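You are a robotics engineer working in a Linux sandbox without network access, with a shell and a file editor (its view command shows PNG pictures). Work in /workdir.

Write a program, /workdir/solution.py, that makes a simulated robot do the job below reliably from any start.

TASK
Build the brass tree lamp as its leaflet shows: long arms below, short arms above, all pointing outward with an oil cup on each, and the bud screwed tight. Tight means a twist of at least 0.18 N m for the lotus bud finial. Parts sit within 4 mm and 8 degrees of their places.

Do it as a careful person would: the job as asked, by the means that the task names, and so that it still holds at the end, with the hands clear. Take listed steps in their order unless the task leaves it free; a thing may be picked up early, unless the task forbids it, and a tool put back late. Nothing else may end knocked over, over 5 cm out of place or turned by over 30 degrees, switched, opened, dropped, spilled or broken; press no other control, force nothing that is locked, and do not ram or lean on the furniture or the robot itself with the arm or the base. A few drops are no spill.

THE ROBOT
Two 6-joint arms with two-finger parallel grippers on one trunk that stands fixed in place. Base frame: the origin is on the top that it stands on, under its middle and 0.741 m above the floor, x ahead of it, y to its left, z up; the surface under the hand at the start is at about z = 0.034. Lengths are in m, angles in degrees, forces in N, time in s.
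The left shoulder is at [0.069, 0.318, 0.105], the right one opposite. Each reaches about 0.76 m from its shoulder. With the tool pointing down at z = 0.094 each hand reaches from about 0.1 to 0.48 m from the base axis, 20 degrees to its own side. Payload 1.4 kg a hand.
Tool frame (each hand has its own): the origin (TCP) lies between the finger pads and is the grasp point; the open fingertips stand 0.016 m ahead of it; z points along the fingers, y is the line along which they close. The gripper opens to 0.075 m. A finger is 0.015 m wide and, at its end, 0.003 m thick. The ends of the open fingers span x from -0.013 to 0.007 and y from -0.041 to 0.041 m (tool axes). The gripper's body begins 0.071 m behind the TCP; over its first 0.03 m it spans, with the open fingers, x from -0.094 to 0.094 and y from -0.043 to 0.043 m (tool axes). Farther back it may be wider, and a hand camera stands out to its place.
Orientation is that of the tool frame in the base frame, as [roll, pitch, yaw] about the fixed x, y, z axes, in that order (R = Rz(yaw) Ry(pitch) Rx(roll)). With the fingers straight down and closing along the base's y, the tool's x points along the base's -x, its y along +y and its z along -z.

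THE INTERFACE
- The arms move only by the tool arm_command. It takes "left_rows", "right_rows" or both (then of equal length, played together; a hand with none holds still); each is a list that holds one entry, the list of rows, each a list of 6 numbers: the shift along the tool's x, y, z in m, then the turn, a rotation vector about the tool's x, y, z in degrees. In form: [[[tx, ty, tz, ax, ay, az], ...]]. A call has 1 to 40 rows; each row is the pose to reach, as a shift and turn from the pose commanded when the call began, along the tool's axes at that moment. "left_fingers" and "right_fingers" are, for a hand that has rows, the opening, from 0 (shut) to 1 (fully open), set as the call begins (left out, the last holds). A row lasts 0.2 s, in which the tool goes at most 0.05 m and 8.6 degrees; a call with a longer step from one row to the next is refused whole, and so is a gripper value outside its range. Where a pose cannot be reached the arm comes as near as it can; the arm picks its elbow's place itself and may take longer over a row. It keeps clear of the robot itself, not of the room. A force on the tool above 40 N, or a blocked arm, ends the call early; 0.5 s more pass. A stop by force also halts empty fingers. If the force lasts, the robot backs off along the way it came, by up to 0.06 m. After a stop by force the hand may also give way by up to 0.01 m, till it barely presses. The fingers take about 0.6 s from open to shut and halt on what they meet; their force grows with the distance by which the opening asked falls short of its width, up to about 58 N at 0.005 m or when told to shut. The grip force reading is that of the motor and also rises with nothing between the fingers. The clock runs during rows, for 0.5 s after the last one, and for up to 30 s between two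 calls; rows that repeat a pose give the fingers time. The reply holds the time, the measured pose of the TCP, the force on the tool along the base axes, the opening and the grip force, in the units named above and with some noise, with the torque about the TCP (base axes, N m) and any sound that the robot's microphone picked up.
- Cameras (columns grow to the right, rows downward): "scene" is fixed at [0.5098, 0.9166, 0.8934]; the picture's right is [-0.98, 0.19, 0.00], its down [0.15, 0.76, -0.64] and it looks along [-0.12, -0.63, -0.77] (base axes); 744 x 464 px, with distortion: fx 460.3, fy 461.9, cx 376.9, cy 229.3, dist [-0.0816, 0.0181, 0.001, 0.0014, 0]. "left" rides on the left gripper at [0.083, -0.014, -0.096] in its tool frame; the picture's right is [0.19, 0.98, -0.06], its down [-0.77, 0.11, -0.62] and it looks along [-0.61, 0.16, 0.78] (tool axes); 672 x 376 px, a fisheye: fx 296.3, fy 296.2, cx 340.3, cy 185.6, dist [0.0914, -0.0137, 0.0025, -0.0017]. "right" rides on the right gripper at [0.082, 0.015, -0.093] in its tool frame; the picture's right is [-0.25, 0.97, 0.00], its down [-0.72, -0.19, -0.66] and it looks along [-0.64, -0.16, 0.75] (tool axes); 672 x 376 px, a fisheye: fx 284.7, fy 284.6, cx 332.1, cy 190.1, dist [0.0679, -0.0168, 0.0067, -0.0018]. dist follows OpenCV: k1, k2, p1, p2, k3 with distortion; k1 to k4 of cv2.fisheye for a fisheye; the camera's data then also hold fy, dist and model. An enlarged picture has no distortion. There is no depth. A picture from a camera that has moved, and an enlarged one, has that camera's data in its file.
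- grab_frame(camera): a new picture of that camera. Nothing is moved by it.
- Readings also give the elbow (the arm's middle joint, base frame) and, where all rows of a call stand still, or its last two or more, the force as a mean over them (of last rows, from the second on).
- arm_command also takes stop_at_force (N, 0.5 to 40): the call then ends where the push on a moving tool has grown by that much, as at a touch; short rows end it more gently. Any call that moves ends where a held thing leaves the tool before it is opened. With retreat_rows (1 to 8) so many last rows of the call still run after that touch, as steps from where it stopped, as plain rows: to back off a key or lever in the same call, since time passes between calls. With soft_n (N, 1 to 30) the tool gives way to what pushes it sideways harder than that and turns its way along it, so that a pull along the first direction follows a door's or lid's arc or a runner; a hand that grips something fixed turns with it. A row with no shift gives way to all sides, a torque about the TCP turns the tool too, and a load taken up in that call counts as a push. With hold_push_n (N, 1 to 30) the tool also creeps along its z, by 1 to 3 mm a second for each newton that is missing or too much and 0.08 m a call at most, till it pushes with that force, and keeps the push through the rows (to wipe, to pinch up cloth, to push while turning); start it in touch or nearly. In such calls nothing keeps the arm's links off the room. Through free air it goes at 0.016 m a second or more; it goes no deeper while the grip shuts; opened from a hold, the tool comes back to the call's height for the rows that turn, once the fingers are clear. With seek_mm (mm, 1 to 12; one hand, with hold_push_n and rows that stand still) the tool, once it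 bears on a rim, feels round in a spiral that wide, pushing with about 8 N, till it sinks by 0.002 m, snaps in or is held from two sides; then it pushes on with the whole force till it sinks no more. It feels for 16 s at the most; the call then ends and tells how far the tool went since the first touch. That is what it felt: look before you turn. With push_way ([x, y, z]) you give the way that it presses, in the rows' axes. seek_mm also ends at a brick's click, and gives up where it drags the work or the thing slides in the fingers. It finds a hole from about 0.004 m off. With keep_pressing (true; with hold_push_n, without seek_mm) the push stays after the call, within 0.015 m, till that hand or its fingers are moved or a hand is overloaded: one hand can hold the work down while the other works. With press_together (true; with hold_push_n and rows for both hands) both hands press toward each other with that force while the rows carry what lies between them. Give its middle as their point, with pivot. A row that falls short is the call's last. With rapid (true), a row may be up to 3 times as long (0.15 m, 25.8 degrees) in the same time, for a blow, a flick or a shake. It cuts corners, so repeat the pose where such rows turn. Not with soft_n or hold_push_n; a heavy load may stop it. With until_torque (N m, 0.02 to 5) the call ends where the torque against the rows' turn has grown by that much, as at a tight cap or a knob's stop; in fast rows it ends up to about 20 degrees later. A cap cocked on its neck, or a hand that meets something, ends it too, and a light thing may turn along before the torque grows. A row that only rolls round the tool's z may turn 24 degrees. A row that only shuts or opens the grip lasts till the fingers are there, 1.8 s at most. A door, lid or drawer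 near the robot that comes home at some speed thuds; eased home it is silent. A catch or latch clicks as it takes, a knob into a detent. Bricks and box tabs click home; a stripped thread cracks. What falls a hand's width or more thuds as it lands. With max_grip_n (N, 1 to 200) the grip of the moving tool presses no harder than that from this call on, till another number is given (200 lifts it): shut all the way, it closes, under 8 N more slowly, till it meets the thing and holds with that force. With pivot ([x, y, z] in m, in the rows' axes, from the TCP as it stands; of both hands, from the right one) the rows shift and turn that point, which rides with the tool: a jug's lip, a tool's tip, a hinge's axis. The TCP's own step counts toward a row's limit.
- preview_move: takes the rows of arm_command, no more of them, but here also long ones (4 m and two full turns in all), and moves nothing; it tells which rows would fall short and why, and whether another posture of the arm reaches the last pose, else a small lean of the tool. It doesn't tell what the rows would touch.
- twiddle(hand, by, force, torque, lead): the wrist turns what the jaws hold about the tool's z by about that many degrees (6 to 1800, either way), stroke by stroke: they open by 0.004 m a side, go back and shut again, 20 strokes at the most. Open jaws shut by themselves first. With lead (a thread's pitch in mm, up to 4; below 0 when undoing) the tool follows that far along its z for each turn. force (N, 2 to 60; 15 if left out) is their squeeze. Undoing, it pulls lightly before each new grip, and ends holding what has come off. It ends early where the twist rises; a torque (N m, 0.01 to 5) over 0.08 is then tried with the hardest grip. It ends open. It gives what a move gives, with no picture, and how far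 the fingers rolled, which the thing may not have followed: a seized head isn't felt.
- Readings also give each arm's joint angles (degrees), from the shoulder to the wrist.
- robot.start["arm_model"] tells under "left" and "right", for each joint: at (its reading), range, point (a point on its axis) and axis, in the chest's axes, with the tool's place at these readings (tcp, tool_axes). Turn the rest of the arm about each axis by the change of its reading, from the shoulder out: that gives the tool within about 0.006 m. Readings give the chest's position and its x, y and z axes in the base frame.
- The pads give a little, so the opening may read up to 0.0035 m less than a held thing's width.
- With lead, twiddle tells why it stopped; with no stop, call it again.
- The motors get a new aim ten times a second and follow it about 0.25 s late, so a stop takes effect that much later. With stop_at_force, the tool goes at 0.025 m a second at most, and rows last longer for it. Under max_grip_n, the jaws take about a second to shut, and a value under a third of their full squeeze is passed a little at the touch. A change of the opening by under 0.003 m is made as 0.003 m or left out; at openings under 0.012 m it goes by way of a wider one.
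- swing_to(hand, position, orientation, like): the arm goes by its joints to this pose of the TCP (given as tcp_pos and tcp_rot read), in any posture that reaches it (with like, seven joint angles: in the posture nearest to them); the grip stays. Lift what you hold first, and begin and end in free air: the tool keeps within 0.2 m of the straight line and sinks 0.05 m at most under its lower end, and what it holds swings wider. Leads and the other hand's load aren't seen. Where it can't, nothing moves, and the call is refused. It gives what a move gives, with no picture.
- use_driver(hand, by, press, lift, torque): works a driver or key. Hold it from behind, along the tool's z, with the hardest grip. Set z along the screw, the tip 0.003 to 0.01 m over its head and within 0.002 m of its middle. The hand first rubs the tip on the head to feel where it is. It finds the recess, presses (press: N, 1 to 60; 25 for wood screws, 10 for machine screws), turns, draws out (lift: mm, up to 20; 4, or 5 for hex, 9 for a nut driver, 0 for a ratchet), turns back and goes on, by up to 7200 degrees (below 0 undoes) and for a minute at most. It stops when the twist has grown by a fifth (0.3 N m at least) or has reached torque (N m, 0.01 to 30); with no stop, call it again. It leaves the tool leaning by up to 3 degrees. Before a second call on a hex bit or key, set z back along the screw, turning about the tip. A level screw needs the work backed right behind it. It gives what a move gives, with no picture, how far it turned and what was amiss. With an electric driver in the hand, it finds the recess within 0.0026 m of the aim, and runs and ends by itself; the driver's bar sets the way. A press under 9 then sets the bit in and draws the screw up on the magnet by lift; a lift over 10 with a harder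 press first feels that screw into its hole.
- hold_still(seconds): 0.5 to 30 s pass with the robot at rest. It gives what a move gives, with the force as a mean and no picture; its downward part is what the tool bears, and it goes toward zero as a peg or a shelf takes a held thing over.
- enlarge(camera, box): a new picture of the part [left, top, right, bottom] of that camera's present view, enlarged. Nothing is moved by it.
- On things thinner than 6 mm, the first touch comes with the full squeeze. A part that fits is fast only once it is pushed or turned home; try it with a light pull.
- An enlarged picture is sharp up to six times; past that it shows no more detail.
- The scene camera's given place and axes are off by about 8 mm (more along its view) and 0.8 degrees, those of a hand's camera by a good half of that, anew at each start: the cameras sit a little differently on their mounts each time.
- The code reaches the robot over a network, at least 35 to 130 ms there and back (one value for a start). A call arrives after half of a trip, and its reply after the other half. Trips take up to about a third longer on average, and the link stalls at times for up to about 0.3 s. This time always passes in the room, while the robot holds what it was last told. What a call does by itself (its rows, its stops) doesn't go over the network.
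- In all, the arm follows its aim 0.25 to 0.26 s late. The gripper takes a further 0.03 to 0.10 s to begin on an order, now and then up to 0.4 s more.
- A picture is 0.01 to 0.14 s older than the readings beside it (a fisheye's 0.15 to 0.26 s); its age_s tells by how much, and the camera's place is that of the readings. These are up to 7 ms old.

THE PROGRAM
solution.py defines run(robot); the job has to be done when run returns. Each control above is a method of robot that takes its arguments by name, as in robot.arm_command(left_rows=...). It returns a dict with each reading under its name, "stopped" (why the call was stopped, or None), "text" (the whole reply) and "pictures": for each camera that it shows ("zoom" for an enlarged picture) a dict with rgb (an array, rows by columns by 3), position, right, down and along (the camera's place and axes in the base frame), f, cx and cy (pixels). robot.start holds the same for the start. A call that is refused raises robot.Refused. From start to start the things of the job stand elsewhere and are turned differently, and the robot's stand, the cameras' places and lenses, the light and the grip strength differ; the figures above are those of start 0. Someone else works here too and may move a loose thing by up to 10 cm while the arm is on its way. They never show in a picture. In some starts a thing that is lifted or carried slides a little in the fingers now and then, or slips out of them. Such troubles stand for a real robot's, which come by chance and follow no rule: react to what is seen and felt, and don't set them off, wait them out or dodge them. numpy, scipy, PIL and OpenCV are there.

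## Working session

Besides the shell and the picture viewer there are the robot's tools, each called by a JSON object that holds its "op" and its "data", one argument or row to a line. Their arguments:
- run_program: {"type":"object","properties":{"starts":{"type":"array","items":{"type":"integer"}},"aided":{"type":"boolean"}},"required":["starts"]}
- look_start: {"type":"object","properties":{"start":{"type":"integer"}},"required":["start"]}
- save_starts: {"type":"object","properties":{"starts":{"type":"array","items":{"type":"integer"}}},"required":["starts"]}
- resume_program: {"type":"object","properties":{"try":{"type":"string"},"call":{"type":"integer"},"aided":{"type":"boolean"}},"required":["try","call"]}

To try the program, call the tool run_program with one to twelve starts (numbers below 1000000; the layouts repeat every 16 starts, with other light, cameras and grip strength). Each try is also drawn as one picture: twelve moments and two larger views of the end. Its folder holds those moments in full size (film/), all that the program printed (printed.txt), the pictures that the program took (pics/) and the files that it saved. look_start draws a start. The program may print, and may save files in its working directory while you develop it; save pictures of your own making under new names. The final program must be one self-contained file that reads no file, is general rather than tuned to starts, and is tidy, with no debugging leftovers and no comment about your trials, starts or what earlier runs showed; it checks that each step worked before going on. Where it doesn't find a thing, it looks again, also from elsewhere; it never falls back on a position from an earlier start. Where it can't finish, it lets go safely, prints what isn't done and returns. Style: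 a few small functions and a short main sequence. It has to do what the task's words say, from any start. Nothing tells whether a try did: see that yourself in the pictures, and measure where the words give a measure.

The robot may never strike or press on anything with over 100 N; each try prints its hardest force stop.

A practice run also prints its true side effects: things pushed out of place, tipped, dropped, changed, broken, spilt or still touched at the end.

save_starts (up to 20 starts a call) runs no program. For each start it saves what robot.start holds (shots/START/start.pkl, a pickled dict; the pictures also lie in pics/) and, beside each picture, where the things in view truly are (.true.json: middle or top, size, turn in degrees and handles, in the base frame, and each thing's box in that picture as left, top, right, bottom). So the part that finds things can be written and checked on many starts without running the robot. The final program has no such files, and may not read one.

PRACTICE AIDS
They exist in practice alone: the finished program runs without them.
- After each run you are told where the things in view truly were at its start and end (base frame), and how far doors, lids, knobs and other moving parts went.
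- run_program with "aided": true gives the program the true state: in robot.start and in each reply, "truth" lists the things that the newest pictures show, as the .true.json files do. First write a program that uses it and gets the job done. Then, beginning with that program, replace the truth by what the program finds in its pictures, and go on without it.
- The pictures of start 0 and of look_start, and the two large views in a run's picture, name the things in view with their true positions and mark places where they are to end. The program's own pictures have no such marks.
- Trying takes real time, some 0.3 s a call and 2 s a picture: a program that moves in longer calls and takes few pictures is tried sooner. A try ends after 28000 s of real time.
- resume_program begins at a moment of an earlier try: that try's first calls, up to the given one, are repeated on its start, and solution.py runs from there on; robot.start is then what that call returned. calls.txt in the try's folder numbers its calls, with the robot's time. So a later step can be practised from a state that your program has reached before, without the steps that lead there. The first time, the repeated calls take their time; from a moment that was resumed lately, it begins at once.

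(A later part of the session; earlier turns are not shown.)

```bash
cd /workdir && cat src/75_sight.py src/90_main.py
```

```text
# ---------------------------------------------------------------- closer looks

def vantage(room, hand, points, others=(), mate_at=()):
    """Joint angles from which the hand's camera sees the points best, from another side than the
    other eyes, and which leave the other arm room for its postures. The last may hide the points."""
    middle = points.mean(0)
    targets = RNG.uniform([-1, -0.5, 1], [1, -0.1, 1], (40000, 3)) * RNG.uniform(0.15, 0.35, (40000, 1))
    q = hand.joints(any_way(middle + 0 * targets) @ shift(-targets) @ inv(hand.mount))
    q = np.vstack([hand.q, q[hand.slack(q) > 4], RNG.uniform(*0.9 * LIMITS, (1000, 6))])
    cameras = hand.tool(q) @ hand.mount
    rays = cameras[:, :3, 3] - middle
    x, y, z = -(rays[:, None] @ cameras[:, :3, :3])[:, 0].T
    worth = (np.abs(x) < z) & (np.abs(y + 0.3 * z) < 0.2 * z) & (rays[:, 2] > 0.3 * z) & (z > 0.15)
    worth = (worth + 1e-3) / (0.1 + norm(rays, axis=1)) / (400 + np.abs(q - hand.q).max(1))
    for eye in others:
        worth *= norm(np.cross(unit(rays), unit(eye - middle)), axis=1).clip(0, 0.9)
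    space, best = Space(room, hand, room.cruise, alone=True, mate_at=mate_at), (0, None)
    screens = [moved(t.pose, t.shape.balls * [1, 1, 1, 2]) for t in room.things]
    screens = np.vstack(screens + [hand.mate.body(at, hand.mate.opening) for at in mate_at[-1:]])
    screens = screens[(cdist(screens[:, :3], points).min(1) > 0.012) | (screens[:, 3] > 5 * MM)]
    for some in np.array_split(np.argsort(-worth), 40):
        some = some[worth[some] > best[0]]
        for i in some[space.gap(q[some]) > 0.018]:
            shown = 0.05 + np.mean(~behind(screens, points, cameras[i, :3, 3]))
            best = max(best, (worth[i] * shown**3, i), key=first)
    if not best[0]:
        raise Setback(f"the {hand.name} camera finds no place to look from")
    return q[best[1]]


def in_fingers(hand):
    """The moves by which a held thing may be off."""
    return leeway(hand.grip @ shift(0.01 * Z), 1.2 * MM, 0.5 * MM, 1.2 * MM, 3, 4, 3)


def spots(thing):
    return apply(thing.pose, thing.shape.balls[:, :3])


def sight(room, hands, spreads, points=None):
    """Look at the points, or else at the first thing, and place the things there anew."""
    things = list(spreads)
    views = [hand.look(spots(things[0]) if points is None else points) for hand in hands]
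    before, results = [thing.pose for thing in things], []
    for wider in (1, 2, 3, 4, 6, 6):
        fit({thing: wider * spreads[thing] for thing in things}, views, room.things, at_odds=len(views) > 1)
        qualities = [thing.quality for thing in things]
        results.append((np.mean(qualities) - 0.01 * wider, qualities, [thing.pose for thing in things]))
        for thing, pose in zip(things, before):
            thing.pose = pose
        if min(qualities) > 0.7:
            break
    _, qualities, poses = max(results, key=first)
    for thing, quality, least in zip(things, qualities, (0.42, 0.28)):
        thing.lost = quality < least
        if thing.lost:
            raise Setback(f"the {thing.kind} is not where it should be")
    for thing, pose in zip(things, poses):
        thing.pose = pose
    for hand in room.hands:
        if hand.load in things:
            hand.grip = inv(hand.load.pose) @ hand.pose
# ---------------------------------------------------------------- keeping track, and the job

PARTS = ["large cross", "spacer", "small cross", "bud"] + 4 * ["long arm", "short arm", "cup", "cup"]


def missing(room):
    return list((Counter(PARTS) - Counter(thing.kind for thing in room.things)).elements())


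def first_look(room):
    """Calibrate the arms on the table's grain, and find the shelf, the foot and the parts."""
    find_shelf(room)
    views = survey(room)
    room.height = calibrate(room.hands, views)
    refine_shelf(room, views)
    volume, room.shapes = Volume(room, views, table_cells(room)), make_shapes()
    find(room, views, volume, ["foot"])
    if not room.things:
        raise Setback("the lamp's foot is not to be seen")
    room.size = room.things[0].shape.size
    room.shapes = {kind: shape.sized(room.size) for kind, shape in room.shapes.items()}
    find(room, views, volume, ["large block", "small block"])
    find(room, views, Volume(room, views, table_cells(room)), PARTS)
    room.places = np.array([(*thing.centre[:2], room.height) for thing in room.things])
    room.cruise = OVER_PARTS


def look_about(room, middle, radius, count):
    """New pictures of the table round a place, and the missing parts that they show."""
    cells = table_cells(room)
    cells = cells[norm((cells - middle)[:, :2], axis=1) < radius]
    hands = [hand for hand in room.hands if radius > 0.5 or hand is nearest_hand(room, middle)]
    for hand in room.hands:
        travel(room, hand, PARKED)
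    views = scan(room, hands, cells, count)
    if missing(room):
        find(room, views, Volume(room, views, cells), missing(room))
    return views


def review_lamp(room):
    """See where the lamp stands now, and whether each part is still on its seat."""
    foot = room.lamp[0]
    views = look_about(room, foot.centre, 0.2, 6)
    top = max(room.lamp, key=lambda thing: thing.pose[2, 3] * ("cross" in thing.kind))
    for thing, slide, spin in ((foot, 0.04, 0.1), (top, 0.5 * MM, 12)):
        moved_thing = copy(thing)
        fit({moved_thing: level(thing, slide, spin, 0.1 * MM, 0.01)}, views)
        move = moved_thing.pose @ inv(thing.pose)
        for part in room.lamp * bool(moved_thing.quality > 0.15):
            part.pose = move @ part.pose
    foot.lost = False
    for part in room.lamp[1:]:
        if part.kind == "cup" or "arm" in part.kind:
            seen = copy(part)
            fit({seen: level(part, MM, 1, MM, 1)}, views, set(room.things) - {part})
            part.lost |= seen.quality < 0.3 or norm(seen.centre - part.centre) > 4 * MM
        if part.lost and not inspect(room, part):
            part.seat = None


def inspect(room, part):
    """Whether a close look, or else another from elsewhere, shows the part on its seat."""
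    eyes = []
    for _ in range(3):
        for hand in room.hands:
            travel(room, hand, vantage(room, hand, spots(part), eyes, [hand.mate.q]))
            eyes.append((hand.pose @ hand.mount)[:3, 3])
        with suppress(Setback):
            part.pose = part.seat[0].pose @ part.seat[1]
            check_seat(room, part, part.seat)
            return True
    return False


def take_stock(room):
    """Find again whatever is not where it was thought to be."""
    for hand in room.hands:
        if hand.load and room.failures % 3 == 0:
            put_down(room, hand)
    if any(thing.lost for thing in room.lamp):
        review_lamp(room)
    for thing in [thing for thing in room.loose if thing.lost]:
        room.things.remove(thing)
        look_about(room, thing.centre, 0.2, 5)


def advance(room, step):
    """Make way for the step, or else bring one more of its parts to a seat."""
    if not room.held and step.kind in missing(room):
        look_about(room, room.lamp[0].centre, 2, 10)
        if step.kind not in [thing.kind for thing in room.loose]:
            raise Setback(f"no {step.kind} is to be seen")
    if not room.held and room.failures < 6 and (things := hemmed_in(room)):
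        return shelve(room, things[room.failures % len(things)])
    plan = Plan(room, step, next_seats(room, step))
    if not room.held:
        if np.isinf(plan.least):
            return shelve(room, room.lamp[0])
        picks = [(*best_pick(room, thing, plan.to_go), thing) for thing in room.loose if thing.kind == step.kind]
        cost, hand, grip, width, thing = min(picks, key=first)
        if np.isinf(cost):
            return shelve(room, picks[room.failures % len(picks)][-1])
        pick(room, thing, hand, grip, width)
    deliver(room, plan)


def work(room):
    """Do the next piece of the job. Gives whether all is done."""
    if not room.things:
        first_look(room)
    take_stock(room)
    if steps := [step for step in STEPS if free_seats(room, step)]:
        advance(room, steps[0])
    elif room.twist < TIGHT:
        room.twist = screw_down(room)
        room.lamp[0].lost = True
    else:
        return True
    return False


def run(robot):
    room = Room(robot)
    for _ in range(120):
        try:
            if room.failures > 12 or work(room):
                break
            room.failures = 0
        except (Setback, robot.Refused) as setback:
            print(f"Setback: {setback}")
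            room.failures += 1
    for hand in room.hands:
        with suppress(Setback, robot.Refused):
            if hand.load:
                put_down(room, hand)
            travel(room, hand, PARKED)
    left = Counter(PARTS) - Counter(thing.kind for thing in room.lamp)
    if left or room.twist < TIGHT:
        print(f"Not done: {''.join(f'{n} x {kind} not fitted, ' for kind, n in left.items())}"
              f"the bud's twist is {room.twist:.2f} N m.")
    else:
        print(f"The lamp is built, and the bud bore {room.twist:.2f} N m.")
```

```bash
cd /workdir && cat src/80_plan.py src/85_handle.py
```

```text
# ---------------------------------------------------------------- choosing grips

TAKE, RELEASE = 12 * MM, 7 * MM
HAND_OVER = 4
ALL_ROUND = np.arange(0, 360, 15)

# The leaflet's steps. A kind goes on a carrier so many mm out and up, at these angles. It clears
# the carrier when `depth` mm above its seat, and fits it closely over the last `snug` mm.
Step = namedtuple("Step", "kind carrier out up angles depth snug")
STEPS = [Step("large cross", "foot", 0, 66, [0], 118, 79),
         Step("long arm", "large cross", 19, 22, [0, 90, 180, 270], 21, 21),
         Step("cup", "long arm", 88, 28, [0], 12, 11),
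         Step("spacer", "foot", 0, 88, [0], 96, 57),
         Step("small cross", "foot", 0, 147, [45], 37, 22),
         Step("short arm", "small cross", 16.8, 22, [0, 90, 180, 270], 21, 21),
         Step("cup", "short arm", 54, 28, [0], 12, 11),
         Step("bud", "foot", 0, 177, [0], 7, 7)]


def arm_pinches(curve, straights):
    """By collar, tenon or dish, by the tube's sides, and across it where it is too straight to roll."""
    pinches = [(0, 6.5, Y, 10, 4, 0), (0, 4.5, X, 10, 3.7, 0.3), (0, -12, X, 8, 3.7, 1)]
    pinches += [(curve(1)[0], 26.5, turn(Z, angle)[:3, 1], 21, 4, 12) for angle in range(0, 180, 20)]
    for t, angle in [*product(straights, [90]), *product([0.3, 0.45, 0.65], [0]), *product(straights[:2], [-35, 35])]:
        x, _, z = curve(t)
        line = turn(unit(curve(t, 1)), angle)[:3, 1]
        pinches.append((x, z, line, 10, 3.7 + 2.5 * t if angle == 90 else 7, x / 40 + 0.4 * bool(angle)))
    return pinches


# At full stretch the fingers are nearly level, and a cup can only be had by its slanting wall.
LEVEL, WALL_SLANT = range(104, 134, 3), 14
BY_WALL = [(10.5, 23, side * turn(Y, -dip)[:3, 2], 21, 0, 50 - dip / 2, -90 - dip)
           for side in (1, -1) for dip in (25, 30, 35, 40, 50)]

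# Where each kind may be pinched: x and z of the spot, the line of closing, the width there and how
# far the fingertips pass the spot (all in mm), how poor a hold that gives, and perhaps from where.
PINCHES = {
    "large cross": [(0, 12, Y, 54.5, 7, 0), (21, 12, Y, 16.4, 5, 0.8)],
    "small cross": [(0, 12, Y, 50, 7, 0), (19, 12, Y, 16.4, 5, 0.5)],
    "long arm": arm_pinches(LONG_ARM, [0.31, 0.45, 0.68]),
    "short arm": arm_pinches(SHORT_ARM, [0.13, 0.5, 0.7]),
    "cup": [(0, 26, Y, 43, 9, 0), (0, 2, Y, 23, 5, 3), (0, 28, Y, 43, 6, 1, *LEVEL), *BY_WALL],
    "spacer": [(0, 29.5, Y, 34, 10, 0), (0, 53, Y, 25, 6, 0.3), (0, 6, Y, 25, 6, 0.5),
               *[(0, 54, turn(X, roll)[:3, 1], 30, 12, 1 + abs(roll), *LEVEL) for roll in (0, 12, -12, 24, -24)]],
    "bud": [(0, 41, Y, 30.5, 8, 0.3), (0, 8, Y, 20, 6, 0)]}


def symmetries(kind):
    return turn(Z, [0] if "arm" in kind else ALL_ROUND[::6] if "cross" in kind else ALL_ROUND)


def way_up(hand, T, height):
    """Tool poses that lead up. Far out, where the arm has no reach to spare, it swings as a whole."""
    heights = np.linspace(0, height, 4)[1:, None]
    side = np.cross(T[..., None, :3, 3] - hand.stand[:3, 3], Z)
    swing = unit(side) * heights * np.interp(norm(side, axis=-1, keepdims=True), [0.5, 0.62], [0, 90])
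    ways = screw(np.concatenate([0 * swing, swing], -1)) @ T[..., None, :, :]
    ways[..., :3, 3] = T[..., None, :3, 3] + heights * Z
    return ways


def way_out(hand, T):
    """Tool poses that lead from a grip out to free air: back along the fingers, then up."""
    back = T[..., None, :, :] @ shift(np.outer([0, -0.012, -0.025], Z))
    return np.concatenate([back, way_up(hand, back[..., -1, :, :], 0.05)], -3)


def pokes(space, points):
    """Free tool poses, leaning every way, with the tips of the shut fingers on some of the points."""
    found = []
    for _ in range(60):
        heading, tilt, roll = RNG.uniform([0, 110, 0], [360, 180, 360], (5000, 3)).T
        poses = shift(RNG.choice(points, 5000)) @ turn(Z, heading) @ turn(Y, tilt) @ turn(Z, roll) @ shift(-FINGERTIP * Z)
        found += [*poses[np.isfinite(effort(space, poses[:, None], 0))]]
        if len(found) > 600:
            break
    return np.reshape(found, (-1, 4, 4))


@cache
def all_grips(kind, shape):
    """The tool poses in a part's frame, by symmetry and pinch, that meet it nowhere else, with
    their widths and costs."""
    found = []
    for x, z, line, width, overlap, cost, *angles in PINCHES[kind]:
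        width *= shape.size
        for way in (line, -line)[:1 if len(symmetries(kind)) > 4 else 2]:
            spot = shift(np.array([x, 0, z]) * MM * shape.size)
            spot[:3, :3] = Rotation.align_vectors(way, Y)[0].as_matrix()
            for grip in spot @ turn(Y, angles or np.arange(0, 360, 10)) @ shift([-1.2 * MM, 0, overlap * MM - FINGERTIP]):
                along, across, ahead = apply(inv(grip), shape.skin).T / MM
                across = across[(ahead < 17) & (along < 6.5) & (along > 0.85 * ahead - 19.5)
                                & (np.abs(across) < width / 2 + 12)]
                if np.ptp(across) < width + 1.5:
                    middle = (across.min() + across.max()) / 2
                    found.append((grip @ shift(middle * MM * Y), round(np.ptp(across)) * MM, cost))
    grips, widths, costs = map(np.array, zip(*found))
    return symmetries(kind)[:, None] @ grips, widths, costs


def effort(space, ways, openings):
    """A cost for each way of the tool, which grows near obstacles and joint limits."""
    q = space.hand.joints(ways)
    slack = space.hand.slack(q).min(-1)
    gaps, openings = np.where(slack > 2, 1.0, 0), np.broadcast_to(openings, slack.shape)
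    for step, opening in product(range(q.shape[-2]), np.unique(openings)):
        some = (gaps > MM) & (openings == opening)
        gaps[some] = np.minimum(gaps[some], space.gap(q[some][:, step], opening))
    return np.where(gaps > MM, 3 * MM / gaps.clip(MM) + 5 / slack.clip(2), np.inf)


def apart(hand, grip, width, grips, widths):
    """Which grips of the other hand leave this one room, on the same thing."""
    def padded(hand, opening):
        spheres = hand.gripper(opening)
        return spheres + np.outer(spheres[:, 3] > 0.015, [0, 0, 0, 0.012])

    others = np.array([padded(hand.mate, w + TAKE) for w in widths])
    return ball_gap(moved(grips, others), moved(grip, padded(hand, width + RELEASE))) > 4 * MM


class Plan:
    """What it costs each hand to bring a step's part from each grip to one of the seats."""

    def __init__(self, room, step, seats):
        self.room, self.kind, self.seats = room, step.kind, seats
        self.depth, self.snug = step.depth * MM * room.size, step.snug * MM * room.size
        self.grips, self.widths, self.costs = all_grips(step.kind, room.shapes[step.kind])
        self.direct = {hand: self.seating(hand, self.grips, self.widths).min((0, 1)) + self.costs
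                       for hand in room.hands}
        self.to_go = {hand: self.via_mate(hand) for hand in room.hands}
        self.least = min(map(np.min, self.direct.values()))

    def seating(self, hand, grips, widths):
        """The cost of setting the part on each seat, with each grip."""
        seated = np.array([carrier.pose @ place @ grips for carrier, place in self.seats])
        down = shift(np.outer(np.arange(self.depth + 0.015, 0.005, -0.025), Z)) @ seated[..., None, :, :]
        space, widths = Space(self.room, hand, alone=True), np.broadcast_to(widths, seated.shape[:-2])
        costs = effort(space, np.concatenate([way_out(hand, seated), down], -3), widths + RELEASE)
        able = np.isfinite(costs)
        costs[able] = np.maximum(costs[able], effort(space, down[able], widths[able] - 5 * MM))
        return costs

    def via_mate(self, hand):
        costs = np.minimum(self.direct[hand], 2 * HAND_OVER + self.direct[hand].min())
        costs = np.minimum(costs, 3 * HAND_OVER + self.direct[hand.mate].min())
        for i in np.argsort(self.direct[hand.mate])[:8:2]:
            free = apart(hand.mate, self.grips[0, i], self.widths[i], self.grips, self.widths).any(0)
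            costs[free] = np.minimum(costs[free], HAND_OVER + self.direct[hand.mate][i])
        return costs


def best_pick(room, thing, to_go=None):
    """The cost, hand, grip and width of the best way to take up a part; after failures, another."""
    (grips, widths, holds), options = all_grips(thing.kind, room.shapes[thing.kind]), []
    for hand in room.hands:
        ways = np.concatenate([way_out(hand, thing.pose @ grips), way_up(hand, thing.pose @ grips, 0.07)], -3)
        costs = (effort(Space(room, hand, -2 * MM, alone=True), ways, widths + TAKE) + 0.2 * holds
                 + (to_go[hand] if to_go else 0) + 0.4 * room.failures * RNG.random(len(holds)))
        costs += 3 * (Space(room, hand, without=[thing]).clearance(moved(thing.pose @ grips, hand.gaze)) < 0)
        best = np.unravel_index(costs.argmin(), costs.shape)
        options.append((costs[best], hand, grips[best], widths[best[1]]))
    return min(options, key=first)


def free_seats(room, step):
    taken = [(t.seat[0], t.seat[1][:2].tolist()) for t in room.lamp if t.kind == step.kind]
    return [(carrier, place) for carrier in room.lamp if carrier.kind == step.carrier
            for place in turn(Z, step.angles) @ shift(np.array([step.out, 0, step.up]) * MM * room.size)
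            if (carrier, place[:2].tolist()) not in taken]
# ---------------------------------------------------------------- taking, passing and seating parts

def reach(room, hand, pose):
    way = way_out(hand, pose)
    travel(room, hand, hand.joints(way[-1]))
    hand.settle(way[2])
    hand.glide(pose)


def grasp(hand, thing, grip, width):
    """Shut the fingers, which centre the part and swing it flat to their pads."""
    hand.set_fingers(0)
    up = grip[2, :3]
    askew = np.degrees(np.arcsin(up[1])) if thing.kind in ("cup", "spacer") else 0
    by_wall = abs(askew) > 30
    if not (2 * MM if by_wall else max(width - 8 * MM, 3.5 * MM)) < hand.opening < width + 6 * MM:
        hand.set_fingers(width + TAKE)
        raise Setback(f"the fingers missed the {thing.kind}")
    swing = turn(unit(np.cross(up, Y)), askew - by_wall * np.sign(askew) * WALL_SLANT)
    hand.grip = (grip @ screw(unscrew(inv(thing.pose @ grip) @ hand.pose) * [1, 0, 1, 0, 1, 0])
                 @ shift(7 * MM * Z) @ swing @ shift(-7 * MM * Z))


def let_go(hand, opening):
    hand.load = None
    hand.set_fingers(opening)
    hand.glide(*way_out(hand, hand.pose)[2::3])


def pick(room, thing, hand, grip, width):
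    travel(room, hand.mate, PARKED)
    hand.set_fingers(width + TAKE)
    travel(room, hand, hand.joints(way_out(hand, thing.pose @ grip)[-1]))
    sight(room, [hand], {thing: level(thing, 2 * MM, 2, 0.6 * MM, 0.5)})
    try:
        hand.settle(way_out(hand, thing.pose @ grip)[2])
        hand.glide(thing.pose @ grip)
        sight(room, [hand], {thing: level(thing, 1.5 * MM, 1.5, 0.4 * MM, 0.5)})
        if norm((hand.pose - thing.pose @ grip)[:3, 3]) > 5 * MM:
            raise Setback(f"the {thing.kind} has moved")
        grasp(hand, thing, grip, width)
    except Setback:
        let_go(hand, width + TAKE)
        raise
    hand.load = thing
    hand.glide(way_up(hand, hand.pose, 0.07)[-1])
    sight(room, [hand], {thing: in_fingers(hand)})


def meeting(room, giver, grip, opening):
    """Joint angles at which the giver offers its part, and at which the taker waits before it."""
    taker, back = giver.mate, shift(np.outer([0, -0.03, -0.06], Z))
    poses = any_way(RNG.uniform([0.15, -0.2, 0.13], [0.45, 0.2, 0.36], (6000, 3)))
    give, take = (hand.joints((poses @ g)[:, None] @ back) for hand, g in ((giver, giver.grip), (taker, grip)))
    slack = np.minimum(giver.slack(give), taker.slack(take)).min(1)
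    worth = slack.clip(None, 15) - 20 * poses[:, 2, 3] - np.abs(give[:, 0] - giver.q).max(1) / 30
    spaces = [Space(room, hand, room.cruise, alone=True) for hand in (giver, taker)]
    for i in [i for i in np.argsort(-worth) if slack[i] > 5][:100]:
        arms = taker.body(take[i, 0], opening)[2 * len(FINGER):], giver.bulk(give[i])
        if min(spaces[0].gap(give[i]).min(), spaces[1].gap(take[i], opening).min(), ball_gap(*arms) + 0.02) > 0.02:
            return give[i, 0], take[i, -1]
    return None


def hand_over(room, plan, giver):
    thing, taker = giver.load, giver.mate
    free = apart(giver, giver.grip, giver.opening + 2 * MM, plan.grips, plan.widths)
    costs = np.where(free & (plan.costs < 12.5), plan.to_go[taker], np.inf) + RNG.uniform(0, 0.3, free.shape)
    costs += 2 * (plan.grips[..., :3, 2] @ giver.grip[:3, 2] - 0.3).clip(0)
    for i in np.argsort(costs, None)[:min(80, np.isfinite(costs).sum())]:
        grip, width = plan.grips.reshape(-1, 4, 4)[i], plan.widths[i % len(plan.widths)]
        if postures := meeting(room, giver, grip, width + TAKE):
            break
    else:
        raise Setback(f"the hands find no way to pass the {thing.kind}")
    taker.set_fingers(width + TAKE)
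    arrange(room, giver, *postures)
    sight(room, [taker, giver], {thing: level(thing, 1.5 * MM, 3, 1.5 * MM, 3)})
    try:
        taker.settle(thing.pose @ grip @ shift(-0.025 * Z))
        taker.glide(thing.pose @ grip)
        grasp(taker, thing, grip, width)
    except Setback:
        taker.glide(taker.pose @ shift(-0.06 * Z))
        raise
    giver.load, taker.load = None, thing
    giver.relax()
    giver.set_fingers(giver.opening + RELEASE + 2 * MM)
    giver.glide(giver.pose @ shift(-0.06 * Z))
    sight(room, [taker, giver], {thing: in_fingers(taker)})


def slide_on(hand, seated, plan):
    """Lower the part in short steps. Where it catches, shake it, and then lift it and try aside."""
    for height in np.arange(plan.snug + 3 * MM, plan.depth + 0.014, 0.013)[::-1]:
        hand.settle(shift(height * Z) @ seated)
    heights, aim = np.linspace(plan.snug - 4 * MM, -1.5 * MM, int(plan.snug / 0.008) + 2), seated
    for height in heights:
        for k in range(12):
            if k > 1:
                aside = np.r_[0.8 * MM * np.sqrt(k) * turn(Z, 137.5 * k)[:3, 0], 0, 0, 3 * np.sin(2 * k)]
                aim = seated @ inv(hand.grip) @ screw(aside) @ hand.grip
                hand.glide(shift(2 * MM * Z) @ hand.pose, shift(((hand.pose - seated)[2, 3] + 3 * MM) * Z) @ aim)
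            hand.glide(shift(height * Z) @ aim, tremble=k > 0 or height == heights[0])
            if (hand.pose - seated)[2, 3] < max(height + 2.5 * MM, 2 * MM):
                break
        else:
            raise Setback(f"the {plan.kind} does not slide on")


def line_up(room, hand, plan, seat, twist):
    """Bring the held part over its seat, watched by both cameras. Gives the tool's seated pose."""
    thing, watcher, (carrier, place) = hand.load, hand.mate, seat

    def over(height):
        return shift(height * Z) @ carrier.pose @ place @ twist @ hand.grip

    def joint():
        points = apply(over(plan.depth + 0.012) @ inv(hand.grip), thing.shape.balls[:, :3])
        points = np.vstack([points, spots(carrier)])
        mouth = (carrier.pose @ place)[:3, 3] + ("arm" not in thing.kind) * plan.depth * Z
        return points[norm(points - mouth, axis=1) < 0.05]

    q = hand.joints(np.array([hand.pose, *way_out(hand, over(0)), over(plan.depth + 0.02)]))
    eyes = [over(plan.depth) @ hand.mount] + [watcher.pose @ watcher.mount] * bool(room.failures)
    post, before = vantage(room, watcher, joint(), np.array(eyes)[:, :3, 3], q), carrier.pose
    arrange(room, watcher, post, q[-1])
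    for _ in range(3):
        sight(room, [hand, watcher], {thing: in_fingers(hand), carrier: level(carrier, 1.5 * MM, 1, MM, 0.3)}, joint())
        if norm((hand.pose - over(0))[:2, 3]) < 5 * MM and norm(unscrew(inv(hand.pose) @ over(0))[3:]) < 3:
            break
        hand.glide(over(plan.depth + 0.015))
    for part in set(room.lamp) - {carrier}:
        part.pose = shift((carrier.pose - before)[:3, 3] * [1, 1, 0]) @ part.pose
    return over(0)


def check_seat(room, thing, seat):
    carrier, place = seat
    seen = [thing] if carrier.kind == "foot" else [thing, carrier]
    sight(room, room.hands, {part: level(part, MM, 2, MM, 1) for part in seen})
    off = inv(carrier.pose @ place) @ thing.pose
    if norm(off[:3, 3] * [0.5, 0.5, 1]) > 4 * MM or off[2, 2] < np.cos(np.radians(7)):
        thing.lost = True
        raise Setback(f"the {thing.kind} is not on its seat")


def insert(room, hand, plan, seat, twist):
    thing, seated = hand.load, line_up(room, hand, plan, seat, twist)
    try:
        slide_on(hand, seated, plan)
        hand.relax()
        check_seat(room, thing, seat)
    except Setback:
        thing.seat = None if hand.load else seat
        hand.glide(shift((plan.depth + 0.02) * Z) @ seated)
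        raise
    thing.seat = seat
    let_go(hand, hand.opening + RELEASE + MM)
    check_seat(room, thing, seat)


def deliver(room, plan):
    """Bring the part that one hand holds to a seat, passing it on where that hand cannot."""
    for _ in range(4):
        hand = next(hand for hand in room.hands if hand.load)
        twists = symmetries(plan.kind)
        costs = plan.seating(hand, twists @ hand.grip, hand.opening + MM)
        if costs.min() < HAND_OVER + plan.to_go[hand.mate].min():
            seat, twist = np.unravel_index(costs.argmin(), costs.shape)
            return insert(room, hand, plan, plan.seats[seat], twists[twist])
        hand_over(room, plan, hand)
    raise Setback(f"no grip brings the {plan.kind} to its place")
```

```bash
cd /workdir && cat src/55_fit.py src/50_shapes.py src/88_screw.py
```

```text
# ---------------------------------------------------------------- fitting shapes to pictures

class Thing:
    """A thing in the room. Once fitted, a part has a seat: its carrier, and its pose on that."""

    def __init__(self, kind, shape, pose, seat=None):
        self.kind, self.shape, self.pose, self.seat = kind, shape, pose, seat
        self.quality, self.lost, self.handy = 0.0, False, False

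    @property
    def skin(self):
        return apply(self.pose, self.shape.skin)

    @property
    def cloud(self):
        return apply(self.pose, self.shape.cloud)

    @property
    def centre(self):
        return apply(self.pose, self.shape.bounds[None, :3])[0]

    def hides(self, points, eye):
        local = apply(inv(self.pose), np.vstack([eye, points]))
        near = behind(self.shape.bounds[None], local[1:], local[0])
        if near.any():
            near[near] = self.shape.hides(local[1:][near], local[0])
        return near

    def outline(self, view, others):
        """What the view should show of the thing's edges: points, directions, silhouette flags."""
        eye = apply(inv(self.pose), view.eye[None])[0]
        step = max(0.6 * MM, 3 * norm(eye) / view.f, self.shape.bounds[3] / 60)
        points, ways, rim = self.shape.outline(eye, step)
        keep = view.shows(apply(self.pose, points), dict.fromkeys([self, *others]))
        return points[keep], ways[keep], rim[keep]


def behind(spheres, points, eye):
    """Whether any of the spheres meets the line from each point to the eye."""
    rays, centres = points - eye, spheres[:, :3] - eye
    length = norm(rays, axis=1)
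    along = centres @ rays.T / length
    stop = np.clip(along, 0, length)
    return ((centres**2).sum(1)[:, None] - 2 * stop * along + stop**2 < spheres[:, 3:]**2).any(0)


def on_screen(view, pose, points, ways):
    """Pixels of edge points, and the unit normals of the edges there."""
    pixels = view.project(apply(pose, points))
    along = view.project(apply(pose, points + 0.1 * MM * ways)) - pixels
    return pixels, unit(along[:, ::-1] * [1, -1])


def search(thing, views, spread, others, sizes):
    """Try poses and sizes round the thing's own, ever closer round the best, against the edges
    and the brass."""
    start, shape, best = thing.pose, thing.shape, np.zeros((1, len(spread) + 1))
    reach = max(norm(apply(screw(spread), shape.balls[:, :3]) - shape.balls[:, :3], axis=2).max(),
                sizes * np.abs(shape.balls).max())
    for share in (1, 0.5, 0.25, 0.12, 0.06):
        tries = np.vstack([best, RNG.choice(best, 700) + share * RNG.normal(size=(700, len(spread) + 1))])
        poses, score, count = start @ screw(tries[:, 1:] @ spread), 0, 1
        poses[:, :3, :3] *= (1 + sizes * tries[:, :1, None]) * shape.size / thing.shape.size
        for view in views:
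            outline = thing.outline(view, others)
            points, ways, rim = (a[::len(a) // 90 + 1] for a in outline)
            normals = on_screen(view, thing.pose, points, ways)[1]
            slack = max(2, (0.6 * share * reach + 0.3 * MM) * view.f / norm(view.eye - start[:3, 3]))
            edge, brass = view.distances(view.project(apply(poses, points)), normals)
            score += ((1 - edge / slack).clip(0)**2 + rim * (1 - np.abs(brass) / slack).clip(0)
                      - (brass / slack).clip(0, 1)).sum(1)
            count += len(points)
        best = tries[np.argsort(0.004 * (tries**2).sum(1) - score / count)[:12]]
        thing.pose, thing.shape = start @ screw(best[0, 1:] @ spread), shape.sized(1 + sizes * best[0, 0])


def reconcile(thing, views, others):
    """Shift the thing, and the cameras after the first, till each view shows it where it is."""
    seen = []
    for view in views:
        start = thing.pose
        search(thing, [view], 2 * MM * np.eye(3, 6), others, 0)
        seen.append(thing.pose)
        thing.pose = start
    thing.pose = seen[0]
    for view, pose in zip(views, seen):
        view.pose = seen[0] @ inv(pose) @ view.pose


def edge_equations(thing, view, points, ways, slack):
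    """Weighted misses of outline points from the edges, their slopes by the thing's pose, by the
    camera's pose and by the thing's size, and which of the points are met."""
    relative = inv(view.pose) @ thing.pose
    pixels, normals = on_screen(view, thing.pose, points, ways)
    miss, found = view.nearest_edges(pixels, normals)
    p = apply(relative, points)
    push = np.c_[normals, -(normals * p[:, :2]).sum(1) / p[:, 2]] * view.f / p[:, 2:]
    own = push @ relative[:3, :3]
    slopes = np.c_[own, np.radians(np.cross(points, own)), -push, -np.radians(np.cross(p, push)), (points * own).sum(1)]
    blur = np.hypot(0.6, 0.12 * MM * view.f / p[:, 2])
    slack = blur + slack * view.f / p[:, 2]
    weight = found / (1 + (miss / slack)**2) / np.maximum(2.5 * blur, slack / 2)
    return slopes * weight[:, None], miss * weight, found & (np.abs(miss) < 2 * blur)


def fit(spreads, views, others=(), sizes=0, at_odds=False):
    """Move things till their outlines lie on the edges in the views. `spreads` gives each thing
    the moves, as rows of screws, by which it may well be off. The cameras after the first may be
    off a little, too, or even be `at_odds`, and the things' size by the share `sizes`."""
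    things, others = list(spreads), [*others, *spreads]
    starts = [item.pose for item in things + views]
    for thing in things[::-1]:
        search(thing, views, spreads[thing], others, sizes)
        if at_odds and thing is things[-1]:
            reconcile(thing, views, others)
    camera = np.diag([2 * MM] * 3 + [0.3] * 3)
    basis = block_diag(*spreads.values(), 0 * camera, *[camera] * len(views[1:]), [[sizes]])
    moves = unscrew(inv(starts) @ [item.pose for item in things + views])
    state, growth = np.linalg.lstsq(basis.T, np.append(moves, 0))[0], 1
    for round_, slack in enumerate(4 * MM * np.linspace(1, 0.15, 16)**3):
        if round_ % 4 == 0:
            outlines = [[thing.outline(view, others) for view in views] for thing in things]
        A, b = np.eye(len(state)), -state
        for i, thing in enumerate(things):
            met = []
            for j, (view, (points, ways, _)) in enumerate(zip(views, outlines[i]), len(things)):
                slopes, miss, good = edge_equations(thing, view, points * growth, ways, slack)
                J = slopes @ basis[:, np.r_[6 * i:6 * i + 6, 6 * j:6 * j + 6, -1]].T
                A, b, met = A + J.T @ J, b + J.T @ miss, [*met, *good]
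            thing.quality = np.sum(met) / (len(met) + 10)
        state = state + np.linalg.solve(A, b)
        growth = 1 + state @ basis[:, -1]
        for item, pose in zip(things + views, starts @ screw((state @ basis)[:-1].reshape(-1, 6))):
            item.pose = pose
    for view, start in zip(views, starts[len(things):]):
        view.pose = start
    for thing in things:
        thing.shape = thing.shape.sized(growth)
# ---------------------------------------------------------------- shapes, as rings of points in mm

def loft(outline, profile):
    """The outline, scaled and raised as each (scale, height) of the profile says."""
    return np.array([np.c_[np.multiply(outline, k), np.full(len(outline), z)] for k, z in profile])


def polygon(count, angle=0):
    return turn(Z, angle + np.arange(count) * 360 / count)[:, :2, 0]


ROUND, SQUARE = polygon(28), polygon(4, 45) / np.sqrt(2)


def slab(length, width, height, rounding):
    corners = [c * [length - 2 * rounding, width - 2 * rounding] + rounding * polygon(16, 90 * i)[:5]
               for i, c in enumerate(SQUARE)]
    return loft(np.vstack(corners), [(1, 0), (1, height)])


def bends(*way):
    return CubicSpline(np.linspace(0, 1, len(way)), [(x, 0, z) for x, z in way])


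LONG_ARM = bends((0.5, 6), (5.9, 14.9), (13.9, 18.2), (30.3, 18), (46, 11.1), (59.3, 7.5), (75.6, 8.8),
                 (83.6, 14.1), (88, 23))
SHORT_ARM = bends((0.5, 6), (5.1, 13), (11, 18), (19.2, 18.4), (25.8, 13.8), (33.9, 8), (44.5, 8.2),
                  (50.5, 12.3), (54, 23))


def refine(rows, step):
    """More rows between the given ones, so that no point moves more than a step between two."""
    return np.concatenate([np.linspace(a, b, int(norm(b - a, axis=-1).max() / step) + 2)
                           for a, b in zip(rows, rows[1:])])


def faces(rings):
    """Outward normals of a loft's sides, and the normals of its rings."""
    after = np.roll(rings, -1, 1)
    sides = unit(np.cross(after[1:] - rings[:-1], rings[1:] - after[:-1]))
    lids = unit(np.cross(rings, after).sum(1))
    return sides, lids * np.sign(lids[0] @ (rings[1] - rings[0]).mean(0))


class Shape:
    """A body made of lofts. `drawn` lofts only add edges; `filling` ones only add volume."""

    def __init__(self, lofts, drawn=(), filling=()):
        self.size, self.solids, edges, skin = 1, [], [], []
        for rings in (MM * rings for rings in [*lofts, *drawn]):
            sides, lids = faces(rings)
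            capped = np.concatenate([0 * sides[:1] - lids[0], sides, 0 * sides[:1] + lids[-1]])
            edges += [np.stack([rings, np.roll(rings, -1, 1), capped[:-1], capped[1:]], 2),
                      np.stack([rings[:-1], rings[1:], np.roll(sides, 1, 1), sides], 2)]
        self.edges = np.concatenate([e.reshape(-1, 4, 3) for e in edges])
        for rings in (MM * rings for rings in [*lofts, *filling]):
            (sides, lids), centres = faces(rings), rings.mean(1, keepdims=True)
            normals = np.concatenate([sides, -lids[:-1, None], lids[1:, None]], 1)
            anchors = np.concatenate([rings[:-1], centres[:-1], centres[1:]], 1)
            self.solids.append((normals, (normals * anchors).sum(-1)))
            closed = refine(np.concatenate([0 * rings[:1] + centres[0], rings,
                                            0 * rings[:1] + centres[-1]]), 1.5 * MM).swapaxes(0, 1)
            skin.append(refine(np.concatenate([closed, closed[:1]]), 1.5 * MM).reshape(-1, 3))
        self.skin = thin(np.vstack(skin), 1.5 * MM)
        self.cloud = thin(self.skin, 2 * MM if np.ptp(self.skin) < 0.15 else 3 * MM)
        middle = (self.skin.min(0) + self.skin.max(0)) / 2
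        self.bounds = np.r_[middle, norm(self.skin - middle, axis=1).max()]
        self.hull = thin(self.skin[ConvexHull(self.skin).vertices], 3 * MM)
        self.balls = np.insert(thin(self.skin, 9 * MM), 3, 2 * MM, axis=1)

    def sized(self, factor):
        shape = copy(self)
        for name in ("size", "skin", "cloud", "bounds", "hull", "balls"):
            setattr(shape, name, getattr(self, name) * factor)
        shape.edges = self.edges * np.array([factor, factor, 1, 1])[:, None]
        shape.solids = [(normals, offsets * factor) for normals, offsets in self.solids]
        return shape

    def hides(self, points, eye):
        """Whether the body lies between each point and the eye."""
        hidden = np.zeros(len(points), bool)
        for normals, offsets in self.solids:
            depth, rate = offsets[..., None] - 0.2 * MM - normals @ points.T, normals @ (eye - points).T
            way = depth / (rate + 1e-15)
            enter, leave = np.where(rate < 0, way, 0).max(1), np.where(rate < 0, 1, way).min(1)
            hidden |= (enter < leave).any(0)
        return hidden

    def outline(self, eye, step):
        """Points a step apart on the edges that show to an eye, the ways square to those edges
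        and to the line of sight, and which of the points lie on the silhouette."""
        a, b, left, right = self.edges.swapaxes(0, 1)
        seen = [(normal * (eye - a)).sum(1) > 0 for normal in (left, right)]
        rim = seen[0] != seen[1]
        lengths = norm(b - a, axis=1) * (rim | seen[0] & ((left * right).sum(1) < 0.8))
        marks = np.arange(step / 2, lengths.sum() - step / 4, step)
        i = np.searchsorted(np.cumsum(lengths), marks)
        points = b[i] + (a - b)[i] * ((np.cumsum(lengths)[i] - marks) / lengths[i])[:, None]
        return points, unit((b - a)[i]), rim[i]


def cross_shape(length, hub, bore, socket):
    height, half, tip = 22, 8.2, length / 2
    lobe = np.vstack([[(hub / 2, -half)], [tip - 2, 2 - half] + 2 * polygon(16, -90)[:5]])
    lobe = np.vstack([lobe, lobe[::-1] * [1, -1], [(hub / 2, hub / 2)]])
    quarters = turn(Z, [0, 90, 180, 270])[:, :2, :2]
    holes = [bore * SQUARE] + [8.5 * SQUARE + socket * R[:, 0] for R in quarters]
    outlines = [np.vstack([lobe @ R.T for R in quarters])] + [hole[::-1] for hole in holes]
    return Shape([], [loft(outline, [(1, 0), (1, height)]) for outline in outlines],
                 [slab(length, 2 * half, height, 2), slab(2 * half, length, height, 2),
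                  loft(SQUARE, [(hub, 0), (hub, height)])])


def arm_shape(curve):
    tube = [curve(t) + 4.2 * polygon(16) @ [Y, np.cross(unit(curve(t, 1)), Y)] for t in np.linspace(0, 1, 25)]
    pin = loft(ROUND, [(4, 20), (10.5, 25), (10.5, 28), (3.5, 28), (3.5, 34.4), (1, 40)])
    return Shape([loft(SQUARE, [(5, -21), (8, -19.5), (8, 0), (10, 0), (10, 9)]), np.array(tube),
                  pin + curve(1) * X])


def make_shapes():
    half = [(12.4, 0), (12.4, 3), (11.3, 7.7), (11.3, 20), (11.7, 21), (16.1, 25.5), (16.9, 29.5)]
    return {
        "foot": Shape([
            loft(polygon(64), [(75.5, -0.5), (75.5, 6.7), (66.1, 11.6), (48.4, 20.8), (20, 30.7)]),
            loft(ROUND, [(20, 31), (13, 39), (21, 48), (19, 51.3), (12, 57), (16, 63), (16, 66)]),
            loft(SQUARE, [(12, 66), (12, 142.9), (8, 145.0)]),
            loft(polygon(4) / np.sqrt(2), [(8, 144), (8, 167.7), (5.7, 168.9)]),
            loft(ROUND, [(2.9, 168), (2.9, 182.3), (2, 184)])]),
        "large cross": cross_shape(54.5, 21.8, 12.8, 19),
        "small cross": cross_shape(50, 17.0, 8.8, 16.8),
        "long arm": arm_shape(LONG_ARM),
        "short arm": arm_shape(SHORT_ARM),
        "cup": Shape([loft(ROUND, [(11.5, 0), (11.5, 2), (8, 6), (8, 12), (15, 16), (19.5, 22),
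                                   (20.0, 28.9), (21.3, 31)])],
                     [loft(ROUND[::-1], [(18, 24), (18.5, 31)])]),
        "spacer": Shape([loft(ROUND, half + [(r, 59 - z) for r, z in half[-2::-1]])],
                        [loft(8.5 * ROUND[::-1], [(1, 0), (1, 59)])]),
        "bud": Shape([loft(ROUND, [(10.3, 0), (10.4, 15), (8.4, 15.5), (7.4, 23.6), (10.5, 28),
                                   (15.1, 36), (15.5, 45.3), (11.7, 55.2), (4.8, 65.4), (1.4, 73.3)])],
                     [loft(ROUND[::-1], [(3, 0), (3, 10)])]),
        "large block": Shape([slab(180, 124, 24.0, 0.5)]),
        "small block": Shape([slab(180, 90, 24.0, 0.5)]),
    }
# ---------------------------------------------------------------- screwing the bud down

SNUG, TIGHT = 0.1, 0.33  # N m


def turning_arc(room, hand, bud):
    """Tool poses, in the foot's frame, that turn the bud through a wide arc with a steep grip."""
    space, arcs = Space(room, hand, without=[bud], alone=True), []
    for tilt in range(20, 55, 5):
        grips = (turn(Z, np.arange(720, 0, -2)) @ shift(215 * MM * room.size * Z)
                 @ turn(Y, 180 - tilt) @ shift(3 * MM * X))
        runs = ndimage.label(effort(space, room.lamp[0].pose @ grips[:, None], 0.05) < 1.2)[0]
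        arcs += [(min(np.sum(runs == k), 45) - tilt / 5, grips[runs == k][:60]) for k in set(runs) - {0}]
    if not arcs:
        raise Setback("no hand can turn the bud")
    return max(arcs, key=first)[1]


def hold_down(room, hand, mate_at):
    """Press on the foot with the shut fingers, so that the lamp does not turn along."""
    space = Space(room, hand, alone=True, mate_at=mate_at)
    poses = pokes(space, apply(room.lamp[0].pose, loft(ROUND, [(60, 23)])[0] * MM * room.size))
    costs = effort(space, way_out(hand, poses), 0) + 2 * poses[:, 2, 2]
    if np.isinf(costs).all():
        raise Setback("no hand can hold the foot")
    hand.set_fingers(0)
    reach(room, hand, poses[costs.argmin()])
    hand.press([hand.goal] * 12, 10)
    hand.forget_aim()


def twist(hand, arc, gently):
    """One stroke. Gives the twist that the bud has borne."""
    hand.glide(arc[0])
    hand.set_fingers(0)
    if hand.opening < 0.02:
        raise Setback("the fingers missed the bud")
    helix, twists = shift(np.outer(np.linspace(0, -1.5 * MM, len(arc)), Z)) @ arc, [0, 0]
    if gently:
        for pose in helix:
            hand.play([pose])
            twists.append(hand.read("torque")[2])
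            if min(twists[-2:]) > TIGHT:
                break
    else:
        hand.play(helix[2::3], until_torque=SNUG)
        twists = [SNUG * bool(hand.reply["stopped"])]
    hand.set_fingers(hand.opening + TAKE)
    hand.anchor()
    hand.play(arc[norm(arc - hand.pose, axis=(1, 2)).argmin()::-3])
    return min(twists[-2:])


def screw_down(room):
    foot, bud = room.lamp[0], next(thing for thing in room.lamp if thing.kind == "bud")
    hand, place, borne = nearest_hand(room, bud.centre), bud.seat[1], 0
    grips = turning_arc(room, hand, bud)
    travel(room, hand, PARKED)
    hold_down(room, hand.mate, hand.joints(foot.pose @ grips[::8]))
    try:
        hand.set_fingers(WIDEST)
        travel(room, hand, hand.joints(foot.pose @ grips[0]))
        for count in range(60):
            if count % 6 == 0:
                sight(room, [hand], {bud: level(bud, 2 * MM, 0.1, 0.5 * MM, 0.3)})
            borne = twist(hand, shift((bud.centre - foot.centre) * [1, 1, 0]) @ foot.pose @ grips, borne >= SNUG)
            place[2, 3] = max(place[2, 3] - len(grips) / 180 * MM, 170 * MM * room.size)
            bud.pose[2, 3] = (foot.pose @ place)[2, 3]
            if borne > TIGHT:
                return borne
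        raise Setback("the bud does not come tight")
    finally:
        hand.set_fingers(WIDEST)
        let_go(hand.mate, 0)
```

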